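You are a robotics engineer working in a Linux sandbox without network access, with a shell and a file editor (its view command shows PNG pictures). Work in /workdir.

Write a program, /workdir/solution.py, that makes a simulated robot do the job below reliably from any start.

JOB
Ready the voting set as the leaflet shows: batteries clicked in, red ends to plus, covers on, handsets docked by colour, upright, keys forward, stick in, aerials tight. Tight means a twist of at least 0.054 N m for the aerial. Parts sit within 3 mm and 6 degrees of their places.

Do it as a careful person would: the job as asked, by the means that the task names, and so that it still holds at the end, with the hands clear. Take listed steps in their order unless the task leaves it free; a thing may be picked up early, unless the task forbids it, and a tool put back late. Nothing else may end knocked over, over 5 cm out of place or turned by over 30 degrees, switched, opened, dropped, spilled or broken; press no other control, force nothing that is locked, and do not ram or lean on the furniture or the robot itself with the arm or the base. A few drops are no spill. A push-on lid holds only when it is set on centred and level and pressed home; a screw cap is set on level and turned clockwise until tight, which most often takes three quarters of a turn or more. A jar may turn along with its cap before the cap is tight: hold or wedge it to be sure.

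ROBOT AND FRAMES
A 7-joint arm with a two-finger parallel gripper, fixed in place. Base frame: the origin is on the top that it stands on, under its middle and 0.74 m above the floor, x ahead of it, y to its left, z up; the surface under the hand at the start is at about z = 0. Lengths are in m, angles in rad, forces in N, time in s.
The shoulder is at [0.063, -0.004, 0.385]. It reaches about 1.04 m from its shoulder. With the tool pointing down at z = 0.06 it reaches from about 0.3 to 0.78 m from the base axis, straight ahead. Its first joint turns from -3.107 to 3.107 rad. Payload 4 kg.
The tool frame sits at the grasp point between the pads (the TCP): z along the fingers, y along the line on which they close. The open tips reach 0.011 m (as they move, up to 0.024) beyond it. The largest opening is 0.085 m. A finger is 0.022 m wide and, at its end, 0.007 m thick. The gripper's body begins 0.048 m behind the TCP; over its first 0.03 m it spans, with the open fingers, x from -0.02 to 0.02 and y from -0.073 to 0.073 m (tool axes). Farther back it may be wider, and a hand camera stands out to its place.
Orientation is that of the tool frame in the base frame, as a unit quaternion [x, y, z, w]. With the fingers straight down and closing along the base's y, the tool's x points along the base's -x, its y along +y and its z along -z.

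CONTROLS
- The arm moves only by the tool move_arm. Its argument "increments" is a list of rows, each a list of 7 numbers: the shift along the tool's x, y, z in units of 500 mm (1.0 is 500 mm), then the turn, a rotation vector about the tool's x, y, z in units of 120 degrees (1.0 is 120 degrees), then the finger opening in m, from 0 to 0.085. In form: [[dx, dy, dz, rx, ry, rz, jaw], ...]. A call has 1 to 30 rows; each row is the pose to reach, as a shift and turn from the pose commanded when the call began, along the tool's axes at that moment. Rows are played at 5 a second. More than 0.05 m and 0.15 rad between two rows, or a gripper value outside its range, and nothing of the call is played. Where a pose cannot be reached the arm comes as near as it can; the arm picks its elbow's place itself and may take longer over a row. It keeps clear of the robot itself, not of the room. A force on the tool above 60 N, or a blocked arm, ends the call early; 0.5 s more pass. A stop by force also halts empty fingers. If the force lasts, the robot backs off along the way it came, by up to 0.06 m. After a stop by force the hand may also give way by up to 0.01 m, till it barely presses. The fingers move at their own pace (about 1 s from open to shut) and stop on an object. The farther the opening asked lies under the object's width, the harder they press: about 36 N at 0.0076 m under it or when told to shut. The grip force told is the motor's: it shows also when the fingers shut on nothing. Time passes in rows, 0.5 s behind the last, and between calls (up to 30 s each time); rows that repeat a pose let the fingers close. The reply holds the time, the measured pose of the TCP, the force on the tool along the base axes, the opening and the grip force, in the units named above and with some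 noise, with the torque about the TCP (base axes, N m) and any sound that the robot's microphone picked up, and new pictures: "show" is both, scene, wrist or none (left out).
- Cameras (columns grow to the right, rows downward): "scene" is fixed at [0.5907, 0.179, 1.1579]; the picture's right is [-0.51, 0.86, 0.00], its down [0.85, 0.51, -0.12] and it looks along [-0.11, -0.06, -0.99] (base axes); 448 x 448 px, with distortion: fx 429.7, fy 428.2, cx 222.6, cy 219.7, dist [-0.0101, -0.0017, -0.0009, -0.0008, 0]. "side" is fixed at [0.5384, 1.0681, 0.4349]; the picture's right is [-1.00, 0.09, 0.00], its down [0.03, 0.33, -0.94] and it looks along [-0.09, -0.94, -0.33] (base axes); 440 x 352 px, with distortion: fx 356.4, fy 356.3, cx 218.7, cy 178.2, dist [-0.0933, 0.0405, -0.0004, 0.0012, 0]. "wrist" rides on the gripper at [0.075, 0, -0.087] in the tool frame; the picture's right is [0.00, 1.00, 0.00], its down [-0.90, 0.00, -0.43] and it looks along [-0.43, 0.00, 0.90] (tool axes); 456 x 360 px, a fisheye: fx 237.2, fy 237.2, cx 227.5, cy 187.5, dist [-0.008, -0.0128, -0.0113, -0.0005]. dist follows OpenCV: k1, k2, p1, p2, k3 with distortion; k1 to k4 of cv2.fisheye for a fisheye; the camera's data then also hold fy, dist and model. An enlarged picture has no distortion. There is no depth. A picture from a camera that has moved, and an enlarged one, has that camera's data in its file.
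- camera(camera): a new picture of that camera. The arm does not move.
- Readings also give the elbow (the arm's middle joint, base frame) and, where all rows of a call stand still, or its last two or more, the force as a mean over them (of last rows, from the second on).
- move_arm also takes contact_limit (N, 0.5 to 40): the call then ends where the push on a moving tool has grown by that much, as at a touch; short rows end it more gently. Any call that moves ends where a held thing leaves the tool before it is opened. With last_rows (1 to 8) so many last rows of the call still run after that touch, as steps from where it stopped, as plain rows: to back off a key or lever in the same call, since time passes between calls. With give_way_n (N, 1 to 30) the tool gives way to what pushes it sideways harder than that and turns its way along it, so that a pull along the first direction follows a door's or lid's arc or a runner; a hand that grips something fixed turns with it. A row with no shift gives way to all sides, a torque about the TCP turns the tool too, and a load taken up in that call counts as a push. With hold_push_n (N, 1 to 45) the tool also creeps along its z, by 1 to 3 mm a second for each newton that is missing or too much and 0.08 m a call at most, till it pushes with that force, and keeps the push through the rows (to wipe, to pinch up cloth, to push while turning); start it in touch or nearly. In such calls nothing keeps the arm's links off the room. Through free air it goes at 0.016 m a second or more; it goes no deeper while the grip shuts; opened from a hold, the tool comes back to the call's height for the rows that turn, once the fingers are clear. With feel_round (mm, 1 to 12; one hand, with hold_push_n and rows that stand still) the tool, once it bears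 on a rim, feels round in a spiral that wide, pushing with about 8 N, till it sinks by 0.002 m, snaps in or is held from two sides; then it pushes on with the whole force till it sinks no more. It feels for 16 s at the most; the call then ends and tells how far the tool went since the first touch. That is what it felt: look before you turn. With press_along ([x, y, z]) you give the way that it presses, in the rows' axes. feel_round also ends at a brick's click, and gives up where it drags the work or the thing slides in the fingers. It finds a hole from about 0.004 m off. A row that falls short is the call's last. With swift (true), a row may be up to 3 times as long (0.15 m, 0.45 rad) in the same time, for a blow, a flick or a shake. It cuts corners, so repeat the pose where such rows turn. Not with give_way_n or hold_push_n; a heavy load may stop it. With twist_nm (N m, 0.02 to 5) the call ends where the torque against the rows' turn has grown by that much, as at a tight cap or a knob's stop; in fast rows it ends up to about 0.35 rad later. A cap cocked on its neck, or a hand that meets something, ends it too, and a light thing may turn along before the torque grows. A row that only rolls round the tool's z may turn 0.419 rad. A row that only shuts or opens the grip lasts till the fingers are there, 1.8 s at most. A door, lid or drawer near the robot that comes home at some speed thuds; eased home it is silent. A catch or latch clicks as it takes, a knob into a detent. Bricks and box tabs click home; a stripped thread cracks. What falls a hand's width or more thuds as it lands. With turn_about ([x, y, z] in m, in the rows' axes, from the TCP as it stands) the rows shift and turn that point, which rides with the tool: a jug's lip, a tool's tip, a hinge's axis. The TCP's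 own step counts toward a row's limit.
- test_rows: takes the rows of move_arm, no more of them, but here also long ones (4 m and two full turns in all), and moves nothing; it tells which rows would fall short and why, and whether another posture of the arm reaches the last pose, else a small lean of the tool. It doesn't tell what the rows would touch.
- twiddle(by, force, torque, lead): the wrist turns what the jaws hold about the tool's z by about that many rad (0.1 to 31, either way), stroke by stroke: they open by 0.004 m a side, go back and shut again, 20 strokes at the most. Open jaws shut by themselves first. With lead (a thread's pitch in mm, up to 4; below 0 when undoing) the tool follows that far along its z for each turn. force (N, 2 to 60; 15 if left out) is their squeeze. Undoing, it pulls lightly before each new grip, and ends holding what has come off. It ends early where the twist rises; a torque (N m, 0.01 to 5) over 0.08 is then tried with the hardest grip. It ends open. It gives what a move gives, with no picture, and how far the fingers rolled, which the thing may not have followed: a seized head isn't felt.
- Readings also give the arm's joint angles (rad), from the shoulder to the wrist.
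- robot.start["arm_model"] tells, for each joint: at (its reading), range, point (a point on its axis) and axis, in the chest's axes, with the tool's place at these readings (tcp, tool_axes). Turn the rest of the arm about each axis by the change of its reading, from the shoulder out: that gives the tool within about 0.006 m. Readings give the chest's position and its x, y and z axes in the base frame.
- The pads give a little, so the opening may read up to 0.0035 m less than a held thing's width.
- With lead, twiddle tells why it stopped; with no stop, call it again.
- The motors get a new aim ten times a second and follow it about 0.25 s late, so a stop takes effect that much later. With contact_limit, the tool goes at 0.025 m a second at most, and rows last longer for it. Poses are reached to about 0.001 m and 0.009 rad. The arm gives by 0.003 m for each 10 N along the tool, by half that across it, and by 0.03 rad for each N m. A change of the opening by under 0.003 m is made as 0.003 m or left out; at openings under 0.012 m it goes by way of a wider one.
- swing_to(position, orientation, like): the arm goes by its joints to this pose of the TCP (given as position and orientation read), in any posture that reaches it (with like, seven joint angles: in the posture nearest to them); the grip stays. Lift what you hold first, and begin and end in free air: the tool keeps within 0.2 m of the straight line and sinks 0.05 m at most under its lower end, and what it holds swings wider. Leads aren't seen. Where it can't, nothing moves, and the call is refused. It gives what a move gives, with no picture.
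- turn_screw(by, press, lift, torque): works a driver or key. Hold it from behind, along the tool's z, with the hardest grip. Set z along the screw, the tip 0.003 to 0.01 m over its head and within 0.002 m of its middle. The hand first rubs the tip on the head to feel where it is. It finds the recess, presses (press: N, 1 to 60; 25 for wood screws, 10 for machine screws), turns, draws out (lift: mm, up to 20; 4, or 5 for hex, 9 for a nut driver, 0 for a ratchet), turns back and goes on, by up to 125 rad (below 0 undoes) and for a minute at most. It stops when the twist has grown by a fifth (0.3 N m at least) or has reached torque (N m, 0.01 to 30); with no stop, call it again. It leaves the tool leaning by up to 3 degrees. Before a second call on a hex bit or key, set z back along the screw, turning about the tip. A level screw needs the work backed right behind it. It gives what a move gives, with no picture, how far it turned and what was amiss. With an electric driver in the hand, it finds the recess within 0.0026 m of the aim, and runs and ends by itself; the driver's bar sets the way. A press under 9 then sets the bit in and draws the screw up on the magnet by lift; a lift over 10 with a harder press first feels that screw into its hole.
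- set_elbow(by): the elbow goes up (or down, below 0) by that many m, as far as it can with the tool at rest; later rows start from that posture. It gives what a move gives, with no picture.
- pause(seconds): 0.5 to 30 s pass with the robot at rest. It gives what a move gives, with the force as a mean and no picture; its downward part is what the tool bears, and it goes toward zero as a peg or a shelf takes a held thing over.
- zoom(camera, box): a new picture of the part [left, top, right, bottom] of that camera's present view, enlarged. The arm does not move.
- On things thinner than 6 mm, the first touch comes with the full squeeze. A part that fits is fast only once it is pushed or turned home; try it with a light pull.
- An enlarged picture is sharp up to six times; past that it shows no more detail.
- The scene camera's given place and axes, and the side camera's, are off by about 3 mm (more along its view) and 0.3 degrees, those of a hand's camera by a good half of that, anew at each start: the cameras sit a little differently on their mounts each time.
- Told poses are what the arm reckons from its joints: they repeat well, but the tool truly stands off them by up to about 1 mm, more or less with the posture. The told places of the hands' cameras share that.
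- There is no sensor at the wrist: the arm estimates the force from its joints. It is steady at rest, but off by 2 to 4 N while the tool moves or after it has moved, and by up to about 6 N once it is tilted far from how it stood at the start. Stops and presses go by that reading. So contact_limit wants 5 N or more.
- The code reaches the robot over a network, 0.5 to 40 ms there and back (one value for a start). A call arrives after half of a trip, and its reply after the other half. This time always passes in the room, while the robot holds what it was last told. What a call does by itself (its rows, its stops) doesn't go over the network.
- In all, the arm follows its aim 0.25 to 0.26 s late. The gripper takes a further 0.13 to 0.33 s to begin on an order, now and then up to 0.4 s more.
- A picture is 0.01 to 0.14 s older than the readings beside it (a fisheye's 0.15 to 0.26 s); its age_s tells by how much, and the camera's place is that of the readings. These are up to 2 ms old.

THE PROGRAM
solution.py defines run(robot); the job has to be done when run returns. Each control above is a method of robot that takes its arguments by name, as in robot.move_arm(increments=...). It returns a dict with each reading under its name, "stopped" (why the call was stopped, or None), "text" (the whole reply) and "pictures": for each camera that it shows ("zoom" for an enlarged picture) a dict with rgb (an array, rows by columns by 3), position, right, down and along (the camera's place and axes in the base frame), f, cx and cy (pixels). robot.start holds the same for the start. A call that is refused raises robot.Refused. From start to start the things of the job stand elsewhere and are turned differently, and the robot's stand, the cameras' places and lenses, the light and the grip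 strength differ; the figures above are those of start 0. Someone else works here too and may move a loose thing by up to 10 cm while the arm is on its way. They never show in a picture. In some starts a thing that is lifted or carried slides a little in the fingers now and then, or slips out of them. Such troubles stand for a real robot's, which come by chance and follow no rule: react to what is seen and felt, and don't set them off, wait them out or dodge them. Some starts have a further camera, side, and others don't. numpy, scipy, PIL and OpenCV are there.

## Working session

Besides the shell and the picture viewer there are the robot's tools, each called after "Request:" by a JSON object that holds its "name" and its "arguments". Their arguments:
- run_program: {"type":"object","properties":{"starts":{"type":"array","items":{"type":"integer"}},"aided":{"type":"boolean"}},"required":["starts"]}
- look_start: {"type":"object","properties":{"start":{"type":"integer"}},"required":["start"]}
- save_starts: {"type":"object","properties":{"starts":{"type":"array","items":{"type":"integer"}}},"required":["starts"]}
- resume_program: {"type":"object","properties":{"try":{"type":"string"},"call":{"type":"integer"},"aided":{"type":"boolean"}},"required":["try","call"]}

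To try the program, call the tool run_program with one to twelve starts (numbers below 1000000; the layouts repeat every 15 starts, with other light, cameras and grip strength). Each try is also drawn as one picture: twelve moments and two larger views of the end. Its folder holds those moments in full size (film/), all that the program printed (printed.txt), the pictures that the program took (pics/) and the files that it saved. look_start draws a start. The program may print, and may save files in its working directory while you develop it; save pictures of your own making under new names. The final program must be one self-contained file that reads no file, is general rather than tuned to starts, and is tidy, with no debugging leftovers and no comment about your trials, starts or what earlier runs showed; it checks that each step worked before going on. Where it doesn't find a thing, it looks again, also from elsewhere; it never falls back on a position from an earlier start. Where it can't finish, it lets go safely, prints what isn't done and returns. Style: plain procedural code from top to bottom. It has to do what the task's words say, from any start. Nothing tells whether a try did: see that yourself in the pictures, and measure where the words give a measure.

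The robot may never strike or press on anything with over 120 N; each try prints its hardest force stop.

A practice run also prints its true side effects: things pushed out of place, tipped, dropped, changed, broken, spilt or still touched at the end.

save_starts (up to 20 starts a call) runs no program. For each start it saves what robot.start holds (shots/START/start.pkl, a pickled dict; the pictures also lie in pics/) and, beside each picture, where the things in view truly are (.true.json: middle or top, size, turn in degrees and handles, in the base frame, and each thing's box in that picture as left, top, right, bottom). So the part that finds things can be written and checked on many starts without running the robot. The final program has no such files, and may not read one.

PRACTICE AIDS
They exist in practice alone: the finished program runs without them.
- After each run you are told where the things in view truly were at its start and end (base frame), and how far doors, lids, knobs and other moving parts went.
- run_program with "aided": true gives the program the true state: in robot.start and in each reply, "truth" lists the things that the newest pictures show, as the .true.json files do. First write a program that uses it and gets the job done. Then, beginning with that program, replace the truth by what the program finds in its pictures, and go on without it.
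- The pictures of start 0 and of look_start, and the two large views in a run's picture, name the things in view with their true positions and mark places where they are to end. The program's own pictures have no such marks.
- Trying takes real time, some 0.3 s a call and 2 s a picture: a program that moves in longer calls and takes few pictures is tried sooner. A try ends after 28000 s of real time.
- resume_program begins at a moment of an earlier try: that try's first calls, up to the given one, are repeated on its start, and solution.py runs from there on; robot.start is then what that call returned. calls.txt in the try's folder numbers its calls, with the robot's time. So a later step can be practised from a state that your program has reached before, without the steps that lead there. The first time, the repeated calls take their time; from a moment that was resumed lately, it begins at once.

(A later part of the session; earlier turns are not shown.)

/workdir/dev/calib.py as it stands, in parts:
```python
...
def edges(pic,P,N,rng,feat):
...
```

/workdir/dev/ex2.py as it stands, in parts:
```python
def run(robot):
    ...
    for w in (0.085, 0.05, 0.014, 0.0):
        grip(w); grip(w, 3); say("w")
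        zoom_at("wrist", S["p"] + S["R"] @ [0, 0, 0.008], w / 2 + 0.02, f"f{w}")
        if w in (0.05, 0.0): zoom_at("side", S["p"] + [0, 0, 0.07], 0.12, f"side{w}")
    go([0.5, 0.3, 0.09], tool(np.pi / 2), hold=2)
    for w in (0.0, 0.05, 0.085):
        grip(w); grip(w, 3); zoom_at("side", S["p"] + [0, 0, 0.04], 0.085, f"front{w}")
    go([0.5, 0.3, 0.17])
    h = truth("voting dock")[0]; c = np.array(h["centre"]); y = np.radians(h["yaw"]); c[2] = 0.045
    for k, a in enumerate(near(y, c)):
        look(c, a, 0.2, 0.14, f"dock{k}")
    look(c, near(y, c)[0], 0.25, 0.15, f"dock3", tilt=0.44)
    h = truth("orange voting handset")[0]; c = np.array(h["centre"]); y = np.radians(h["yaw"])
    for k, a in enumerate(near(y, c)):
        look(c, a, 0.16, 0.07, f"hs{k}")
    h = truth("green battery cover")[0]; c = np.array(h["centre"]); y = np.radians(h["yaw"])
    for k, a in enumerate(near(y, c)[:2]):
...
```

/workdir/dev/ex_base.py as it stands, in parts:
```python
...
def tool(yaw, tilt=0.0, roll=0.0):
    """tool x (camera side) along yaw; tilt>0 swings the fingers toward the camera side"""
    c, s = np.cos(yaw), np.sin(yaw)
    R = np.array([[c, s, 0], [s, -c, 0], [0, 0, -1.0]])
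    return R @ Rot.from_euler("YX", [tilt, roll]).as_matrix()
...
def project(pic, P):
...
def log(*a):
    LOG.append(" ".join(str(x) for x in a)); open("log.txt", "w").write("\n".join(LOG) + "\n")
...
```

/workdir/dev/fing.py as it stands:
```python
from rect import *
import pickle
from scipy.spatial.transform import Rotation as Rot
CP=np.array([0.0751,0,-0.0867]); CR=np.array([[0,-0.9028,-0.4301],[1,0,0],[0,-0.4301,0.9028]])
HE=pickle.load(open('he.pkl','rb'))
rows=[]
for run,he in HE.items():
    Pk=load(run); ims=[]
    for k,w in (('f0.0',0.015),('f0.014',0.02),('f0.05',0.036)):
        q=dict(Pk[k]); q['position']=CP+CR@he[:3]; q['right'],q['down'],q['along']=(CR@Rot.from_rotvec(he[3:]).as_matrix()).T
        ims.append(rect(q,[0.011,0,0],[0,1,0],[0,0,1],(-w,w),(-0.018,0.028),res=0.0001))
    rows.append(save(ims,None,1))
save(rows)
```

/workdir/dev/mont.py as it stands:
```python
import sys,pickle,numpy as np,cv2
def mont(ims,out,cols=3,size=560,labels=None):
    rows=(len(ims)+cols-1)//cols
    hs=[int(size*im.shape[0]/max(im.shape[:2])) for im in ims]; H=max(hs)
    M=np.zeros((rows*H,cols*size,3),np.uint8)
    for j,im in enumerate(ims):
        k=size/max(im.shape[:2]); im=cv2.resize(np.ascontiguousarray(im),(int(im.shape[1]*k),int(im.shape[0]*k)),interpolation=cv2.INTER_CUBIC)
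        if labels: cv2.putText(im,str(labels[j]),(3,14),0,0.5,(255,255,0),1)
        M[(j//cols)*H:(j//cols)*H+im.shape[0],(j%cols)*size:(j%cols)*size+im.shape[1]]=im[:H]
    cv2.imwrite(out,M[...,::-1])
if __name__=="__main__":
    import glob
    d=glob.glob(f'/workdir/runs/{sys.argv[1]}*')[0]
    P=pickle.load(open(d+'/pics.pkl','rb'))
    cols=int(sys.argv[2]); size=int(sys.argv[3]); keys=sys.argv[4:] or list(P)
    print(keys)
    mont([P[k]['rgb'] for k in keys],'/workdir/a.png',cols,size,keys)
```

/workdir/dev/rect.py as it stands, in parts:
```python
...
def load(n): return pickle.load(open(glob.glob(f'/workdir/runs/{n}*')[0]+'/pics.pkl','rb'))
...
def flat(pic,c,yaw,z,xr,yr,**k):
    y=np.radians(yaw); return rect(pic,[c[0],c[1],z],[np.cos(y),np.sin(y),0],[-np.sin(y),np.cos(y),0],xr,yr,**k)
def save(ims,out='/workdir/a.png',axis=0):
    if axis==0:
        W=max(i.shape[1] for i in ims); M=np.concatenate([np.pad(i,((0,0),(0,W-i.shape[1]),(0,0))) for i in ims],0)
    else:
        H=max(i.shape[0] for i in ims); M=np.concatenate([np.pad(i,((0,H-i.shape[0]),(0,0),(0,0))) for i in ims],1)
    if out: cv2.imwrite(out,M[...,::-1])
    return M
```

View /workdir/a.png

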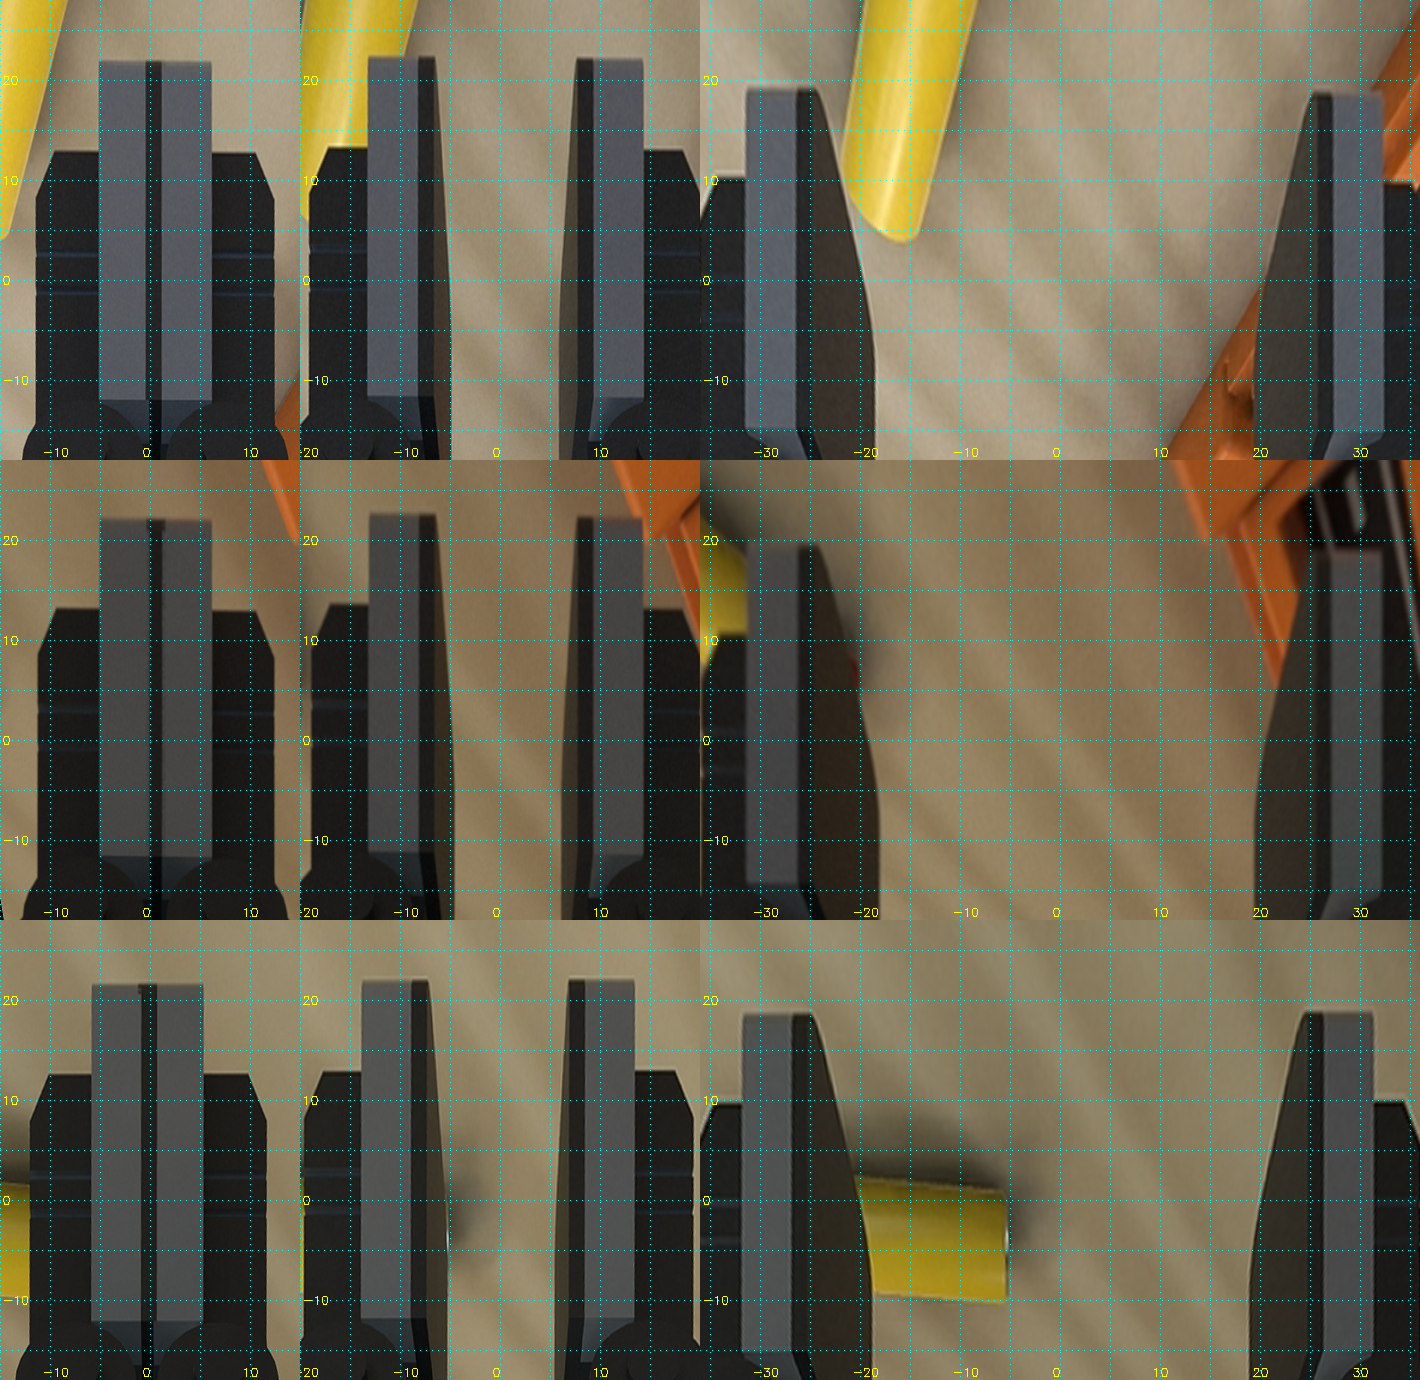

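```bash
cd /workdir/dev; cat > col.py <<'EOF'
from rect import *
import json,os,colorsys
out={}
ims=[]
for i in sorted(int(x) for x in os.listdir('../shots')):
    s=pickle.load(open(f'../shots/{i}/start.pkl','rb')); T=json.load(open(f'../shots/{i}/pics/000_scene.true.json'))['things']
    for cam in ('scene','wrist'):
        pic=s['pictures'][cam]; im=pic['rgb'].astype(float)
        g=np.array([[x,y,0] for x in np.arange(0.25,0.8,0.01) for y in np.arange(-0.3,0.3,0.01)]); u=np.round(project(pic,g)).astype(int)
        ok=(u[:,0]>=0)&(u[:,1]>=0)&(u[:,0]<im.shape[1])&(u[:,1]<im.shape[0]); c=im[u[ok,1],u[ok,0]]
        c=c[(c[:,0]>c[:,2]*1.1)&(c.max(1)>60)]; tab=np.median(c,0)
        wb=im*np.array([175,155,125])/tab
        if cam=='scene' and len(ims)<15: ims.append(np.clip(wb,0,255).astype(np.uint8))
        out.setdefault('table'+cam,[]).append(tab)
        if cam=='scene':
            for t in T:
                y=np.radians(t['yaw']); e=np.array([np.cos(y),np.sin(y),0]); n=t['name']; c=np.array(t['centre']); c[2]=t['foot_top_z'][1]
                pts={'handset':[(n,c+e*0.046)],'cover':[(n,c)],'battery':[('yellow',c-e*0.005-[0,0,0.003]),('red',c+e*0.019-[0,0,0.003])],'dock':[('dock',c-[0,0,0.008]+np.cross([0,0,1],e)*0.02)],'stick':[('stick',c)]}.get(n.split()[-1],[])
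                for nm,p in pts:
                    u=np.round(project(pic,p)[0]).astype(int)
                    if 0<=u[0]<448 and 0<=u[1]<448: out.setdefault(nm,[]).append(wb[u[1],u[0]])
for k,v in out.items():
    v=np.array(v); h=np.array([colorsys.rgb_to_hsv(*c) for c in v])*[360,1,1]
    print(k,len(v),np.round(np.median(v,0)),'h',np.round(np.percentile(h[:,0],[0,15,50,85,100])),'s',np.round(np.percentile(h[:,1],[0,15,50,85,100]),2),'v',np.round(np.percentile(h[:,2],[0,15,50,85,100])))
EOF
python3 col.py
python3 -c "
from rect import *
from fing import HE
from calib import corr
" >/dev/null 2>&1
cat > c2.py <<'EOF'
from rect import *
from scipy.spatial.transform import Rotation as Rot
HE=pickle.load(open('he.pkl','rb'))
def corr(pic,he):
    C=np.stack([pic['right'],pic['down'],pic['along']],1); q=dict(pic)
    q['position']=pic['position']+C@he[:3]; C=C@Rot.from_rotvec(he[3:6]).as_matrix()
    q['right'],q['down'],q['along']=C.T; return q
P=load('005_start8'); he=HE['005_start8']
c=[0.452,0.229]
a=save([flat(corr(P[k],he),c,-25,0.015,(-0.034,0.04),(-0.03,0.03),res=0.00014) for k in ['hs0','hs1','hs2']],None,1)
b=save([flat(corr(P[k],he),[0.481,0.32],-30,0.007,(-0.03,0.03),(-0.012,0.012),res=0.0001) for k in ['bt0','bt1']],None,1)
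c=save([flat(corr(P[k],he),[0.599,0.189],-137,0.010,(-0.04,0.04),(-0.032,0.032),res=0.00014) for k in ['cv0','cv1']],None,1)
save([a,b,c])
EOF
python3 c2.py
```

```text
tablescene 25 [125. 112.  90.] h [27. 35. 38. 44. 49.] s [0.2  0.24 0.29 0.33 0.54] v [ 96. 104. 125. 143. 162.]
dock 25 [60. 63. 66.] h [194. 207. 215. 229. 244.] s [0.04 0.06 0.09 0.15 0.18] v [ 54.  60.  66.  71. 315.]
blue voting handset 25 [ 51.  99. 198.] h [219. 220. 221. 222. 226.] s [0.13 0.7  0.74 0.76 0.84] v [ 52. 163. 198. 208. 214.]
green voting handset 25 [ 61. 131.  74.] h [128. 130. 133. 135. 219.] s [0.14 0.48 0.56 0.63 0.66] v [ 93. 113. 131. 155. 222.]
orange voting handset 25 [242. 131.  54.] h [10. 23. 24. 25. 26.] s [0.13 0.74 0.78 0.8  0.82] v [156. 231. 242. 253. 276.]
yellow 150 [229. 206.  79.] h [ 38.  45.  48.  50. 217.] s [0.08 0.48 0.66 0.73 0.81] v [ 49. 170. 230. 268. 297.]
red 150 [181. 115.  78.] h [  0.   6.  20.  36. 360.] s [0.03 0.3  0.59 0.7  0.89] v [ 57. 150. 181. 220. 309.]
blue battery cover 25 [ 59. 108. 221.] h [219. 221. 222. 222. 224.] s [0.67 0.71 0.73 0.74 0.76] v [199. 208. 221. 237. 295.]
green battery cover 25 [ 58. 147.  81.] h [133. 135. 136. 138. 209.] s [0.07 0.59 0.61 0.62 0.65] v [ 74. 142. 147. 156. 168.]
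orange battery cover 25 [232. 124.  56.] h [21. 22. 23. 24. 25.] s [0.67 0.73 0.77 0.78 0.81] v [211. 225. 232. 246. 253.]
stick 25 [208. 199. 188.] h [ 19.  28.  35.  66. 163.] s [0.01 0.02 0.08 0.32 0.45] v [107. 131. 208. 250. 267.]
tablewrist 25 [131. 118.  93.] h [34. 36. 39. 46. 52.] s [0.18 0.22 0.27 0.33 0.37] v [105. 123. 131. 151. 179.]
```

View /workdir/a.png

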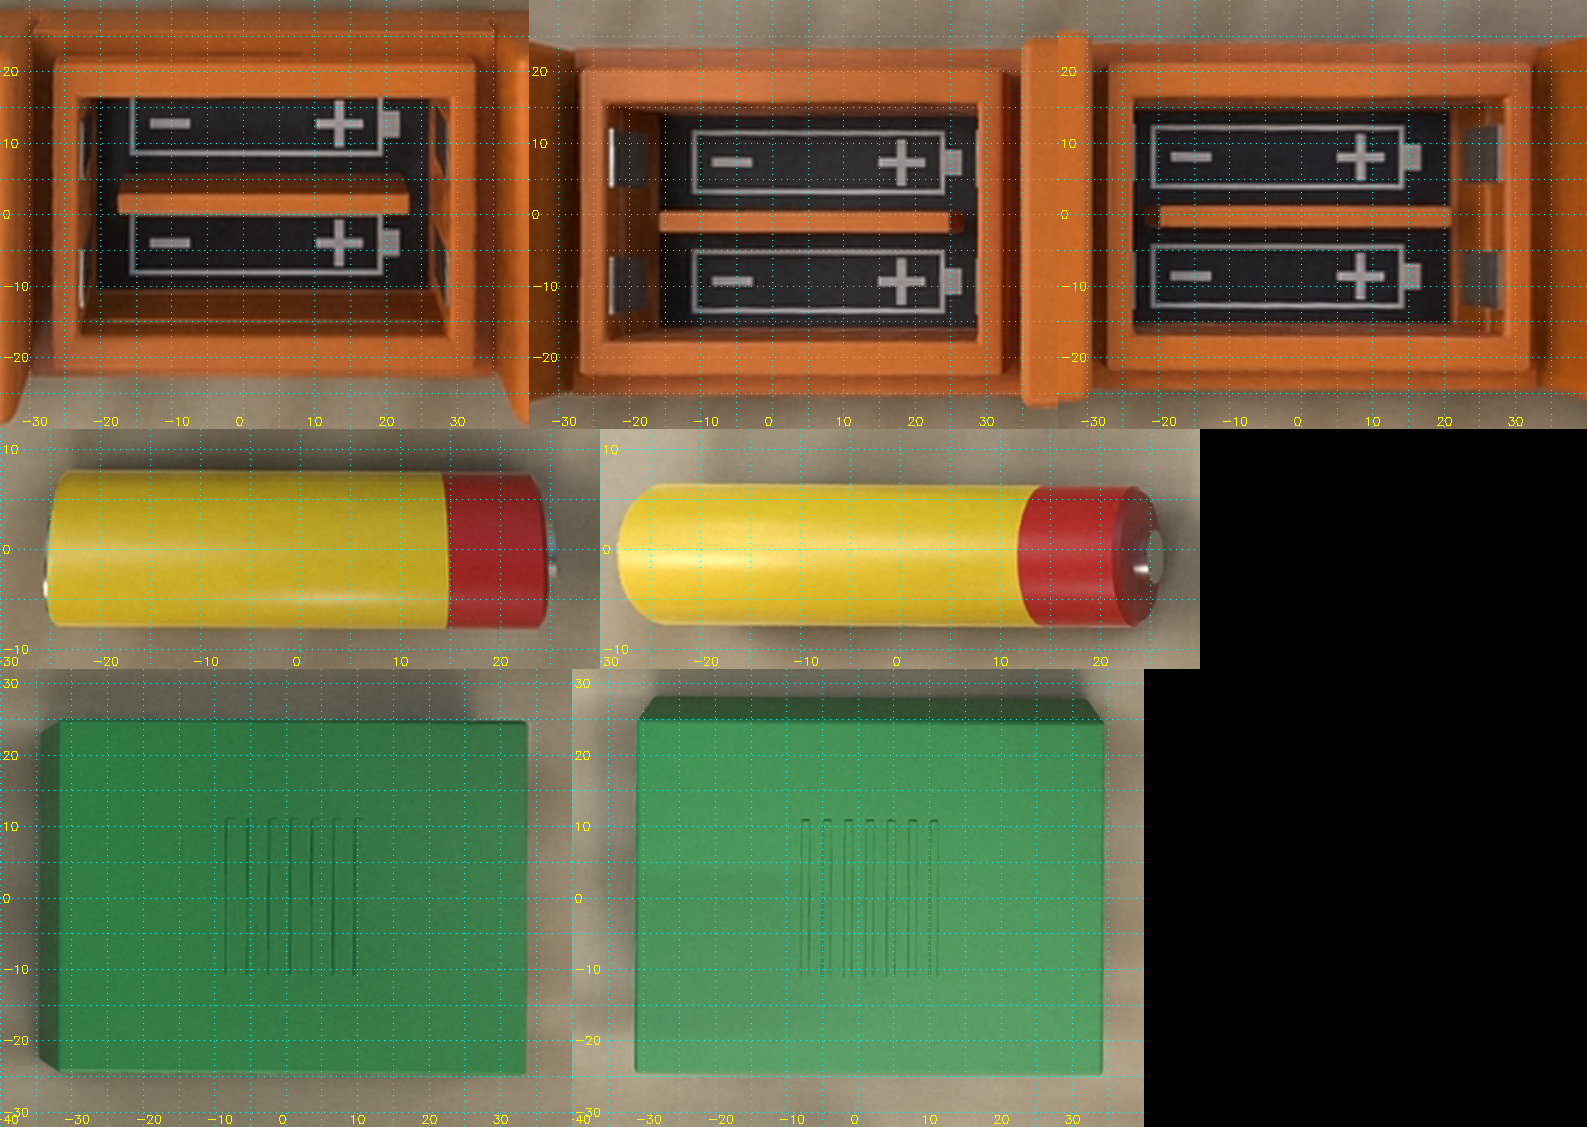

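```bash
cd /workdir/dev; cat > p1_geometry.py <<'EOF'
"""Readies the voting set: batteries, covers, handsets, receiver stick, aerials.

Poses are 4 x 4 matrices in the base frame; lengths are in m, angles in rad.
"""
import itertools

import cv2
import numpy as np
from scipy.spatial.transform import Rotation

MM = 0.001
DEG = np.pi / 180
X, Y, Z = np.eye(3)
COLOURS = ("orange", "green", "blue")

bot = {}      # the robot, its last readings and its calibration
world = {}    # name -> what is known about that thing


# ---------------------------------------------------------------- poses

def unit(v):
    return np.asarray(v, float) / (np.linalg.norm(v) + 1e-12)


def pose(R=None, p=(0, 0, 0)):
    T = np.eye(4)
    if R is not None:
        T[:3, :3] = R
    T[:3, 3] = p
    return T


def shift(x=0.0, y=0.0, z=0.0):
    return pose(None, (x, y, z))


def turn(axis, angle=1.0):
    return pose(cv2.Rodrigues(np.asarray(axis, float) * angle)[0])


def inverse(T):
    return pose(T[:3, :3].T, -T[:3, :3].T @ T[:3, 3])


def apply(T, points):
    return np.asarray(points, float) @ T[:3, :3].T + T[:3, 3]


def moved(T, v):
    return shift(*v) @ T


def flat(x, y, z, yaw):
    return shift(x, y, z) @ turn(Z, yaw)


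def yaw_of(T):
    return np.arctan2(T[1, 0], T[0, 0])


def rotvec(R):
    return Rotation.from_matrix(R[:3, :3]).as_rotvec()


def gap(A, B):
    """Distance and angle between two poses."""
    return np.linalg.norm(A[:3, 3] - B[:3, 3]), np.linalg.norm(rotvec(inverse(A) @ B))


def between(A, B, t):
    T = A @ turn(rotvec(inverse(A) @ B), t)
    T[:3, 3] = (1 - t) * A[:3, 3] + t * B[:3, 3]
    return T


def wrapped(angle):
    return (angle + np.pi) % (2 * np.pi) - np.pi


def hand_down(p, yaw, pitch=0.0, roll=0.0):
    """Tool pose with the camera's side toward yaw; pitch swings the fingers toward that side."""
    return flat(*p, yaw) @ turn(X, np.pi) @ turn(Y, pitch) @ turn(X, roll)


# ---------------------------------------------------------------- shapes (given in mm)
# A shape is a list of convex parts, each a set of points and a radius of rounding.

def box(x0, x1, y0, y1, z0, z1, r=0.0):
    corners = itertools.product((x0 + r, x1 - r), (y0 + r, y1 - r), (z0 + r, z1 - r))
    return np.array(list(corners), float) * MM, r * MM


def patch(x, y, length, width, z=0.0):
    return box(x - length / 2, x + length / 2, y - width / 2, y + width / 2, z, z)


def rod(axis, rings, r=0.0):
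    """A round part along an axis, through rings of (place, diameter)."""
    a = np.linspace(0, 2 * np.pi, 24, endpoint=False)
    points = [np.roll([s, (d / 2 - r) * np.cos(t), (d / 2 - r) * np.sin(t)], axis) for s, d in rings for t in a]
    return np.array(points) * MM, r * MM


def tip_reach(width):
    """How far the finger tips stand beyond the TCP at this opening."""
    return np.sqrt(0.05715 ** 2 - (width / 2 - 0.006) ** 2) - 0.03298


def pad(width, side):
    tip, y = tip_reach(width) / MM, width / 2 / MM
    rim = [(s * (11 - 3.6 + 3.6 * np.cos(a)), tip - 3.6 + 3.6 * np.sin(a))
           for s in (1, -1) for a in np.linspace(0, np.pi / 2, 5)]
    rim += [(11, tip - 36), (-11, tip - 36)]
    return np.array([(x, side * d, z) for x, z in rim for d in (y, y + 6.6)]) * MM, 0.0


def finger_backs(width):
    """What stands behind the pads: finger bones, links and the gripper's body."""
    tip, y = tip_reach(width) / MM, width / 2 / MM
    parts = [box(-20, 20, -40, 40, -90, -47)]
    for side in (1, -1):
        knuckle = box(-15, 15, side * (y + 1), side * (y + 22), tip - 50, tip - 37)[0]
        root = box(-20, 20, side * 6, side * 62, -78, -70)[0]
        parts += [box(-8, 8, side * (y + 6), side * (y + 13.5), tip - 40, tip - 4),
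                  (np.vstack([knuckle, root]), 0.0)]
    return parts


def fingers(width):
    return [pad(width, 1), pad(width, -1)] + finger_backs(width)


def placed(shape, T):
    return [(apply(T, points), r) for points, r in shape]
EOF
cat > p3_vision.py <<'EOF'


# ---------------------------------------------------------------- pictures

CAMERA_MOUNT = pose(np.array([[0, -0.9028, -0.4301], [1, 0, 0], [0, -0.4301, 0.9028]]), (0.0751, 0, -0.0867))
WOOD = np.array([175.0, 155.0, 125.0])
HUES = {"orange": (23, 22), "green": (135, 60), "blue": (221, 35), "yellow": (51, 19), "red": (0, 19)}


def camera_pose(pic):
    return pose(np.stack([pic["right"], pic["down"], pic["along"]], 1), pic["position"])


def project(pic, points):
    x, y, z = apply(inverse(pic["pose"]), np.atleast_2d(points)).T
    d = pic.get("dist")
    if d is not None and pic["model"] == "fisheye":
        r = np.hypot(x, y) + 1e-12
        t = np.minimum(np.arctan2(r, z), 1.3)
        k = t * (1 + d[0] * t ** 2 + d[1] * t ** 4 + d[2] * t ** 6 + d[3] * t ** 8) / r
        u, v = x * k, y * k
    else:
        u, v = x / np.maximum(z, 0.005), y / np.maximum(z, 0.005)
        if d is not None:
            rr = np.minimum(u * u + v * v, 1.5)
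            k = 1 + d[0] * rr + d[1] * rr ** 2 + d[4] * rr ** 3
            u, v = (u * k + 2 * d[2] * u * v + d[3] * (rr + 2 * u * u),
                    v * k + 2 * d[3] * u * v + d[2] * (rr + 2 * v * v))
    return np.stack([pic["cx"] + pic["f"] * u, pic["cy"] + pic.get("fy", pic["f"]) * v], 1)


def sample(image, uv):
    uv = uv.astype(np.float32)
    return cv2.remap(image, uv[..., 0], uv[..., 1], cv2.INTER_LINEAR, borderMode=cv2.BORDER_CONSTANT)


def prepared(raw, gain, mount_error):
    """A picture with its camera's pose corrected and its colour cast taken out."""
    pic = dict(raw)
    pic["pose"] = camera_pose(raw) @ mount_error
    pic["image"] = cv2.GaussianBlur(raw["rgb"].astype(np.float32), (0, 0), 0.7) * gain.astype(np.float32)
    pic["hsv"] = cv2.cvtColor(pic["image"] + 3, cv2.COLOR_RGB2HSV)
    pic["maps"] = {}
    return pic


def likeness(pic, kind):
    """A map that is high where the picture shows this colour."""
    if kind not in pic["maps"]:
        hue, sat, value = cv2.split(pic["hsv"])
        if kind in HUES:
            middle, reach = HUES[kind]
            m = sat * np.clip((reach - np.abs((hue - middle + 180) % 360 - 180)) / 8, 0, 1) * np.clip(value / 25 - 0.6, 0, 1)
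        elif kind == "battery":
            m = sat * np.clip((48 - np.abs((hue - 25 + 180) % 360 - 180)) / 8, 0, 1) * np.clip(value / 25 - 0.6, 0, 1)
        elif kind == "white":
            m = np.clip(1 - 2 * sat, 0, 1) * np.clip(value / 120, 0, 1)
        elif kind == "bright":
            m = np.log(value + 10) / 2
        else:
            m = -np.log(value + 10) / 2
        pic["maps"][kind] = m.astype(np.float32)
    return pic["maps"][kind]


def draw(pic, shape, grow=0.0):
    """The pixels that a shape (in the base frame) covers, grown by so many pixels."""
    mask = np.zeros(pic["image"].shape[:2], np.uint8)
    for points, r in shape:
        depth = np.linalg.norm(points.mean(0) - pic["pose"][:3, 3])
        hull = cv2.convexHull(np.round(np.clip(project(pic, points), -3000, 3000) * 8).astype(np.int32))
        cv2.fillConvexPoly(mask, hull, 1, shift=3)
        edge = int(round(2 * (grow + r * pic["f"] / depth)))
        if edge > 1:
            cv2.polylines(mask, [hull], True, 1, edge, shift=3)
    return mask


def outline(pic, shape, T):
    """Points on a shape's outline (in its own frame), their outward normals and rounding in pixels."""
    parts = placed(shape, T)
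    found = []
    for k, ((own, r), (points, _)) in enumerate(zip(shape, parts)):
        uv = project(pic, points)
        ring = cv2.convexHull(uv.astype(np.float32), returnPoints=False).ravel()
        a, b = ring, np.roll(ring, -1)
        step = uv[b] - uv[a]
        length = np.linalg.norm(step, axis=1) + 1e-9
        ends = np.cumsum(length)
        s = np.arange(1.0, ends[-1], max(2.0, ends[-1] / 160))
        i = np.searchsorted(ends, s)
        t = 1 - (ends[i] - s) / length[i]
        spots = own[a[i]] + t[:, None] * (own[b[i]] - own[a[i]])
        seen = apply(T, spots)
        at = project(pic, seen)
        normal = step[i, ::-1] * [1, -1] / length[i, None]
        normal *= np.sign(np.sum((at - uv[ring].mean(0)) * normal, 1))[:, None]
        bulge = r * pic["f"] / np.linalg.norm(seen - pic["pose"][:3, 3], axis=1)
        free = np.ones(len(s), bool)
        if len(shape) > 1 and len(s):
            others = draw(pic, parts[:k] + parts[k + 1:]).astype(np.float32)
            free = sample(others, (at + normal * (bulge[:, None] + 2.5))[None])[0] < 0.3
        found.append(np.column_stack([spots, normal, bulge])[free])
    found = np.vstack(found)
    return found[:, :3], found[:, 3:5], found[:, 5]


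def find_edges(pic, kind, at, normal, reach):
    """How far along each normal the colour ends, and whether it clearly does."""
    s = np.arange(-reach - 2.0, reach + 2.01, 0.5)
    line = at[:, None] + s[None, :, None] * normal[:, None]
    side = normal[:, None, ::-1] * [1, -1]
    m, rgb = (sum(sample(image, line + k * side) for k in (-1, 0, 1)) / 3 for image in (likeness(pic, kind), pic["image"]))
    fall = np.maximum(m[:, :-8] - m[:, 8:], 0)
    contrast = np.linalg.norm(rgb[:, 3:-5] - rgb[:, 5:-3], axis=2)
    rows = np.arange(len(at))
    k = np.argmax(fall * np.sqrt(contrast) * (1 - 0.4 * (s[4:-4] / reach) ** 2), 1)
    near = np.clip(k[:, None] + np.arange(-2, 3), 0, fall.shape[1] - 1)
    k = np.clip(near[rows, np.argmax(contrast[rows[:, None], near], 1)], 1, fall.shape[1] - 2)
    a, b, c = (contrast[rows, k + j] for j in (-1, 0, 1))
    offset = s[4 + k] + 0.5 * np.clip(0.5 * (c - a) / np.maximum(2 * b - a - c, 1e-6), -1, 1)
    return offset, (fall[rows, k] > 0.08) & (b > 3)


def fit(pic, layers, T, slack, hidden=None, axes=None, reaches=(12, 7, 4, 2.5, 2)):
    """Moves a model until its outline lies on the picture's edges.

    layers lists (shape, colour); slack tells how far the pose may stray along and about the
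    given axes. Returns the pose and the share of the visible outline that lies on edges.
    """
    axes = np.eye(3) if axes is None else axes[:3, :3]
    blocked = np.ones(pic["image"].shape[:2], np.float32)
    blocked[5:-5, 5:-5] = 0 if hidden is None else hidden[5:-5, 5:-5]
    slack = np.maximum(slack, 1e-7)
    total, share = np.zeros(6), 0.0
    for reach in reaches:
        found, count = [], 0
        for shape, kind in layers:
            spots, normal, bulge = outline(pic, shape, T)
            if len(spots) == 0:
                continue
            at = project(pic, apply(T, spots)) + normal * bulge[:, None]
            visible = sample(1 - blocked, at[None])[0] > 0.9
            offset, clear = find_edges(pic, kind, at, normal, reach)
            goal = np.sum(at * normal, 1) + offset - bulge
            found.append(np.column_stack([spots, normal, goal])[visible & clear])
            count += visible.sum()
        found = np.vstack(found) if found else np.zeros((0, 6))
        if len(found) < 12:
            return T, 0.0
        spots, normal, goal = found[:, :3], found[:, 3:5], found[:, 5]
        for scale in (reach / 2, reach / 3, reach / 4, reach / 4):
            points = apply(T, spots)
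            at = project(pic, points)
            miss = goal - np.sum(at * normal, 1)
            slope = np.stack([np.sum((project(pic, points + 1e-5 * e) - at) * normal, 1) / 1e-5 for e in np.eye(3)], 1)
            J = np.hstack([slope @ axes, np.cross(points - T[:3, 3], slope) @ axes]) * slack
            w = 0.5 / (1 + (miss / scale) ** 2) ** 2
            step = np.linalg.solve(J.T @ (J * w[:, None]) + np.eye(6), J.T @ (w * miss) - total / slack) * slack
            total += step
            T = pose(turn(axes @ step[3:])[:3, :3] @ T[:3, :3], T[:3, 3] + axes @ step[:3])
        share = np.sum(np.abs(miss) < 1.2) / max(count, 30)
    return T, share
EOF
cat > vt.py <<'EOF'
import pickle,glob,sys
for f in ['p1_geometry.py','p3_vision.py']: exec(open('/workdir/dev/'+f).read())
from rect import load,save
from mont import mont
def overlay(pic,layers,T,k=1,hidden=None):
    im=np.clip(pic['image'],0,255).astype(np.uint8); im=cv2.resize(im,None,fx=k,fy=k,interpolation=cv2.INTER_CUBIC)
    if hidden is not None:
        c,_=cv2.findContours(cv2.resize(hidden,None,fx=k,fy=k,interpolation=0),cv2.RETR_LIST,cv2.CHAIN_APPROX_NONE); cv2.drawContours(im,c,-1,(0,255,255),1)
    for shape,kind in layers:
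        s,n,b=outline(pic,shape,T)
        for u in project(pic,apply(T,s))+n*b[:,None]: cv2.circle(im,tuple(np.round(((u+.5)*k-.5)*8).astype(int)),6,(255,0,255),-1,cv2.LINE_AA,3)
    return im
def show(T): return np.round(np.r_[T[:3,3]*1000,rotvec(T)/DEG],2)
EOF
cat > t1.py <<'EOF'
from vt import *
HE=pickle.load(open('he.pkl','rb'))
ims=[]
for run,he in HE.items():
    P=load(run); E=pose(turn(he[3:])[:3,:3],he[:3]); print(run,'dock',np.round(he*1000,2))
    for k in ('f0.085','f0.05','f0.014'):
        pic=prepared(P[k],np.ones(3),np.eye(4)); pic['pose']=CAMERA_MOUNT; w=P[k]['w']
        hid=draw(pic,finger_backs(w),4)
        L=[([pad(w,1),pad(w,-1)],'dark')]
        c=CAMERA_MOUNT[:3,3]; L=[(placed(L[0][0],shift(*-c)),'dark')]
        T,sh=fit(pic,L,shift(*c),[0.003]*3+[0.005]*3,hid,reaches=(20,12,7,4,2.5,2))
        Ef=inverse(CAMERA_MOUNT)@inverse(T@shift(*-c))@CAMERA_MOUNT
        tipw=np.array([0,0,0.02]); d=apply(CAMERA_MOUNT@E@inverse(Ef)@inverse(CAMERA_MOUNT),tipw)-tipw
        print('  ',k,np.round(np.r_[Ef[:3,3],rotvec(Ef)]*1000,2),round(sh,2),'tip by dock calib',np.round(d*1000,2))
        if run=='005_start8': ims.append(overlay(pic,L,T,2,hid))
mont(ims[:2],'../a.png',2,800)
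EOF
python3 t1.py
```

```text
005_start8 dock [ 0.61 -0.89 -2.   -5.5  -3.15  4.5 ]
   f0.085 [-0.21  0.4  -2.14 -0.09 -0.48 -0.41] 0.86 tip by dock calib [0.51 0.37 0.28]
   f0.05 [-0.24  0.18 -2.61  0.14 -0.43  0.18] 0.95 tip by dock calib [0.08 0.4  0.6 ]
   f0.014 [-0.31  0.22 -2.44  0.15 -0.51 -0.44] 0.98 tip by dock calib [0.19 0.47 0.45]
005_start2 dock [ 1.88 -0.19  1.85 -4.99 -3.17  9.22]
   f0.085 [ 0.88  1.19  0.47 -0.81  0.37 -0.09] 0.76 tip by dock calib [0.21 0.35 1.54]
   f0.05 [ 0.77  1.1  -0.3  -0.92  0.73 -0.15] 0.78 tip by dock calib [-0.19  0.4   2.21]
   f0.014 [ 0.72  0.64 -0.96 -0.57  0.69 -0.13] 0.98 tip by dock calib [-0.93  0.45  2.57]
005_start9 dock [ 0.73 -0.79 -4.32 -0.7   1.   -1.71]
   f0.085 [ 1.21 -0.43 -5.01  0.36 -0.07 -0.42] 0.99 tip by dock calib [-0.1  -0.31  0.7 ]
   f0.05 [ 1.23 -0.53 -5.85 -0.   -0.44 -0.13] 0.95 tip by dock calib [-0.51 -0.27  1.45]
   f0.014 [ 1.31 -0.51 -5.6   0.   -1.46  0.21] 0.98 tip by dock calib [-0.38 -0.21  1.23]
```

View /workdir/a.png

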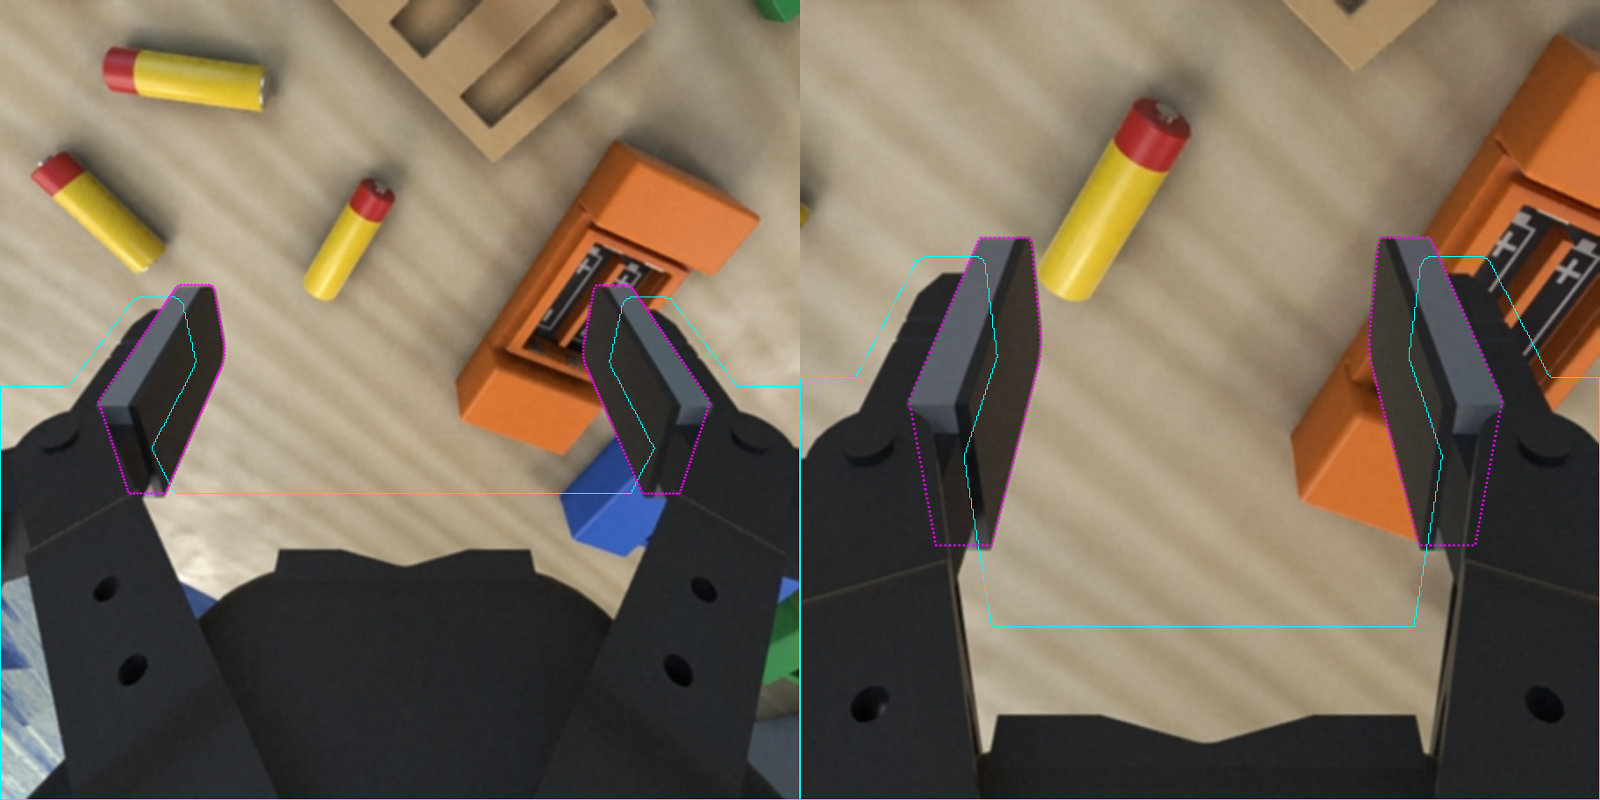

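```bash
cd /workdir/dev; cat > t2.py <<'EOF'
from vt import *
for run in ['005_start8','005_start2','005_start9']:
    P=load(run); A=[]
    for k,p in P.items():
        if k=='truth' or k.startswith(('side','front')): continue
        T=pose(p['tool'][1],p['tool'][0]); E=inverse(T@CAMERA_MOUNT)@camera_pose(p)
        A.append(np.r_[E[:3,3],rotvec(E)]*1000)
    print(run,np.round(np.mean(A,0),2),np.round(np.std(A,0),2))
EOF
python3 t2.py; grep dock ../runs/005_start2/log.txt | cut -c1-130
```

```text
005_start8 [ 0.22  0.25  0.28  0.42 -2.14  1.09] [0.34 0.21 0.18 1.26 1.4  0.89]
005_start2 [-0.04  0.18  0.35 -1.37  0.13  0.41] [0.36 0.23 0.26 0.89 0.58 0.7 ]
005_start9 [-0.07  0.27  0.16 -0.27 -1.55 -0.7 ] [0.29 0.43 0.17 1.81 1.44 1.43]
dock0 t 31.4 p [0.4974, 0.0434, 0.1379] F [-0.5, 0.0, 0.5] w 0.0853 0.1 q [-0.07, 0.71, -0.25, 1.86, 0.28, 0.61, 0.13]  ['mean for
dock1 t 37.2 p [0.4928, 0.0284, 0.1391] F [0.1, -0.6, 0.6] w 0.0853 0.1 q [0.24, 0.68, 0.26, 1.9, -0.29, 0.59, -0.88]  ['mean forc
dock2 t 47.3 p [0.4824, 0.0478, 0.1389] F [0.1, -0.5, 0.7] w 0.0853 0.0 q [-0.1, 0.69, -0.3, 1.92, 0.34, 0.58, 1.65]  ['mean force
dock3 t 53.1 p [0.4617, 0.024, 0.1849] F [2.5, 2.8, -0.7] w 0.0853 0.0 q [-0.52, 0.52, -0.51, 2.34, 0.01, -0.03, 0.6]  ['mean forc
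```

```bash
cd /workdir/dev; cat >> vt.py <<'EOF'
def finger_cal(raw,w):
    pic=prepared(raw,np.ones(3),np.eye(4)); pic['pose']=CAMERA_MOUNT; c=CAMERA_MOUNT[:3,3]
    hid=draw(pic,finger_backs(w),4); L=[(placed([pad(w,1),pad(w,-1)],shift(*-c)),'dark')]
    T,sh=fit(pic,L,shift(*c),[0.003]*3+[0.005]*3,hid,reaches=(20,12,7,4,2.5,2))
    return inverse(CAMERA_MOUNT)@inverse(T@shift(*-c))@CAMERA_MOUNT
def gain_of(run,cam='wrist'):
    im=cv2.imread(glob.glob(f'/workdir/runs/{run}*')[0]+f'/pics/000_{cam}.png')[...,::-1].reshape(-1,3).astype(float)
    c=im[(im[:,0]>im[:,2]*1.1)&(im.max(1)>60)]; return WOOD/np.median(c,0)
def fit_dims(items,model,d0,sig):
    """items: (pic,T,hidden,slack); model(d)->layers"""
    from scipy.optimize import least_squares
    d=np.array(d0,float); Ts=[i[1] for i in items]
    for it in range(4):
        obs=[]
        for j,(pic,_,hid,slack) in enumerate(items):
            Ts[j],sh=fit(pic,model(d),Ts[j],slack,hid,reaches=(12,7,4,2.5) if it==0 else (3,2))
            for l,(shape,kind) in enumerate(model(d)):
                s,n,b=outline(pic,shape,Ts[j]); at=project(pic,apply(Ts[j],s))+n*b[:,None]
                off,ok=find_edges(pic,kind,at,n,4); ok&=sample(hid.astype(np.float32),at[None])[0]<0.1; ok&=(at.min(1)>5)&(at.max(1)<pic['image'].shape[0]-5)
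                obs.append((j,l,(at+n*off[:,None])[ok]))
        def F(v):
            L=model(v[:len(d)]); out=[(v[:len(d)]-d0)/sig]
            for j,l,e in obs:
                x=v[len(d)+4*j:len(d)+4*j+4]; T=moved(Ts[j],x[:3]*MM)@turn(Z,x[3]*0.01); pic=items[j][0]; best=np.full(len(e),1e9)
                for pts,r in placed(L[l][0],T):
                    uv=project(pic,pts); h=uv[cv2.convexHull(uv.astype(np.float32),returnPoints=False).ravel()]
                    st=np.roll(h,-1,0)-h; nn=st[:,::-1]*[1,-1]/(np.linalg.norm(st,axis=1)[:,None]+1e-9); nn*=np.sign(((h+st/2-h.mean(0))*nn).sum(1))[:,None]
                    best=np.minimum(best,((e[:,None]-h)*nn).sum(2).max(1)-r*pic['f']/np.linalg.norm(pts.mean(0)-pic['pose'][:3,3]))
                out.append(best)
            out.append((v[len(d)+2::4]+np.array([(T[2,3]-i[1][2,3])*1000 for T,i in zip(Ts,items)]))*2)
            return np.concatenate(out)
        r=least_squares(F,np.r_[d,np.zeros(4*len(items))],loss='cauchy',f_scale=0.5,diff_step=None,x_scale=1.0); d=r.x[:len(d)]
        for j in range(len(items)):
            x=r.x[len(d)+4*j:len(d)+4*j+4]; Ts[j]=moved(Ts[j],x[:3]*MM)@turn(Z,x[3]*0.01)
    print('dims',np.round(d,2),'med',np.median(abs(r.fun)).round(2))
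    return d,Ts
EOF
cat > t3.py <<'EOF'
from vt import *
def dockL(d): return [([box(-d[0],d[0],-d[1],d[1],-45,0)],'dark'),([patch(k*80,d[2],d[3],d[4]) for k in (-1,0,1)]+[patch(40,40,18,11)],'bright'),([patch(k*80,d[5],d[6],d[7]) for k in (-1,0,1)],'dark')]
def hsL(d): return [([box(-62,62,-25,25,-11.5,d[0],d[1]),box(-62,d[2],-25,25,-11.5,d[6],d[1]),box(d[3],62,-25,25,-11.5,d[6],d[1]),box(-27,33,-d[4],d[4],0,d[5])],'orange')]
def cvL(d): return [([box(-d[0],d[0],-d[1],d[1],-5.5,d[2],0.5)],'green')]
def btL(d): return [([rod(0,[(d[0],d[2]),(d[1],d[2])],0.5)],'battery')]
sets={'dock':[], 'hs':[], 'cv':[], 'bt':[]}
for run in ['005_start8','005_start2','005_start9']:
    P=load(run); E=finger_cal(P['f0.085'],P['f0.085']['w']); g=gain_of(run); tr={t['name']:t for t in P['truth']}
    tr['bt']=min([t for t in P['truth'] if t['name']=='battery'],key=lambda t:np.hypot(t["centre"][0]-0.45,t["centre"][1]-0.3))
    for k in P:
        for s,n,z in (('dock','voting dock',0.045),('hs','orange voting handset',0.0115),('cv','green battery cover',0.0055),('bt','bt',0.007)):
            if k.startswith(s):
                pic=prepared(P[k],g,E); t=tr[n]; tool=pic['pose']@inverse(E)@inverse(CAMERA_MOUNT)
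                hid=draw(pic,placed(fingers(0.085),tool),4); T=flat(*t['centre'][:2],z,t['yaw']*DEG)
                sets[s].append((pic,T,hid,[0.003,0.003,0.001,0,0,0.03]))
                if s=='dock':
                    T2,sh=fit(pic,dockL([135,60,-44,50,12,-16,51.6,24.6]),T,[0.003]*3+[0.02]*3,hid,reaches=(7,4,2.5,2))
                    print(run,k,np.round(T2[:3,3]*1000,1),'tilt in tool',np.round(tool[:3,:3].T@np.cross(Z,T2[:3,2])*1000,1),round(yaw_of(T2)/DEG,2),round(sh,2))
ims=[]
for s,m,d0 in (('dock',dockL,[135,60,-44,50,12,-16,51.6,24.6]),('hs',hsL,[0.5,1.5,-30.5,36.5,21.5,4,11.5]),('cv',cvL,[33,25,4.5]),('bt',btL,[-24.5,23.5,14])):
    d,Ts=fit_dims(sets[s],m,d0,1.0)
    if s!='dock':
        for T,i in zip(Ts,sets[s]): print('   ',np.round((T[:3,3]-i[1][:3,3])*1000,2),round((yaw_of(T)-yaw_of(i[1]))/DEG,2))
    for j in (0,1): ims.append(overlay(sets[s][j][0],m(d),Ts[j],1))
mont(ims[2:],'../a.png',3,456)
EOF
time python3 t3.py
```

```text
005_start8 dock0 [531.6 -10.1  43.6] tilt in tool [ 2.1 -0.2 -0. ] -136.16 0.94
005_start8 dock1 [531.3 -10.2  43.8] tilt in tool [-6.1  3.9 -0. ] -136.08 1.0
005_start8 dock2 [532.1 -10.4  44. ] tilt in tool [ 5.4  0.8 -0. ] -136.12 0.99
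005_start8 dock3 [531.8 -10.4  43.8] tilt in tool [1.7 7.3 0.8] -136.06 1.0
005_start2 dock0 [487.5  38.1  44.1] tilt in tool [-4.1  0.9  0. ] 28.46 0.99
005_start2 dock1 [487.7  38.2  44.3] tilt in tool [-1.   7.5 -0. ] 28.43 0.9
005_start2 dock2 [487.4  37.5  43.7] tilt in tool [3.1 4.1 0. ] 28.39 1.0
005_start2 dock3 [487.3  37.8  43.7] tilt in tool [-6.4 -2.3 -3. ] 28.44 0.99
005_start9 dock0 [469.8 -29.7  44.3] tilt in tool [ 3.6 -2.7 -0. ] -117.6 0.9
005_start9 dock1 [469.5 -29.5  43.5] tilt in tool [-3.2  5.1  0. ] -117.54 1.0
005_start9 dock2 [469.1 -29.2  43.5] tilt in tool [-1.5 -1.6 -0. ] -117.57 1.0
005_start9 dock3 [469.2 -29.4  43.4] tilt in tool [1.  3.8 0.4] -117.55 0.99
dims [134.68  59.84 -44.15  50.23  12.32 -16.18  51.54  24.57] med 0.14
dims [  1.16   1.81 -30.41  36.42  21.5    4.    11.39] med 0.15
    [-0.61 -0.21 -0.06] 0.26
    [-0.7  -0.38 -0.32] 0.22
    [-0.54 -0.47 -0.26] 0.24
    [-0.31  0.61  0.33] 0.39
    [-0.3   0.64  0.34] 0.43
    [-0.51  0.63  0.24] 0.41
    [-0.17  1.61 -0.47] 0.83
    [-0.29  1.28  0.01] 0.81
    [ 0.08  1.53 -0.35] 0.63
dims [32.84 24.88  5.25] med 0.14
    [-1.01 -0.64 -0.24] 0.01
    [-0.95 -0.75 -0.14] 0.01
    [-0.14 -0.48  0.64] 0.38
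    [-0.39 -0.19  0.74] 0.4
    [-0.17  1.67 -0.05] 0.61
    [-0.17  1.67  0.33] 0.57
dims [-24.02  23.02  14.27] med 0.14
    [-0.28 -0.23 -0.17] 0.0
    [-0.33 -0.06 -0.99] -0.02
    [0.02 0.45 0.23] 0.48
    [-0.26  0.13  0.23] 0.51
    [-0.75  1.19 -1.22] 0.71
    [-0.6   1.05 -0.03] 0.78
real	0m24.616s
user	0m31.772s
sys	0m0.423s
```

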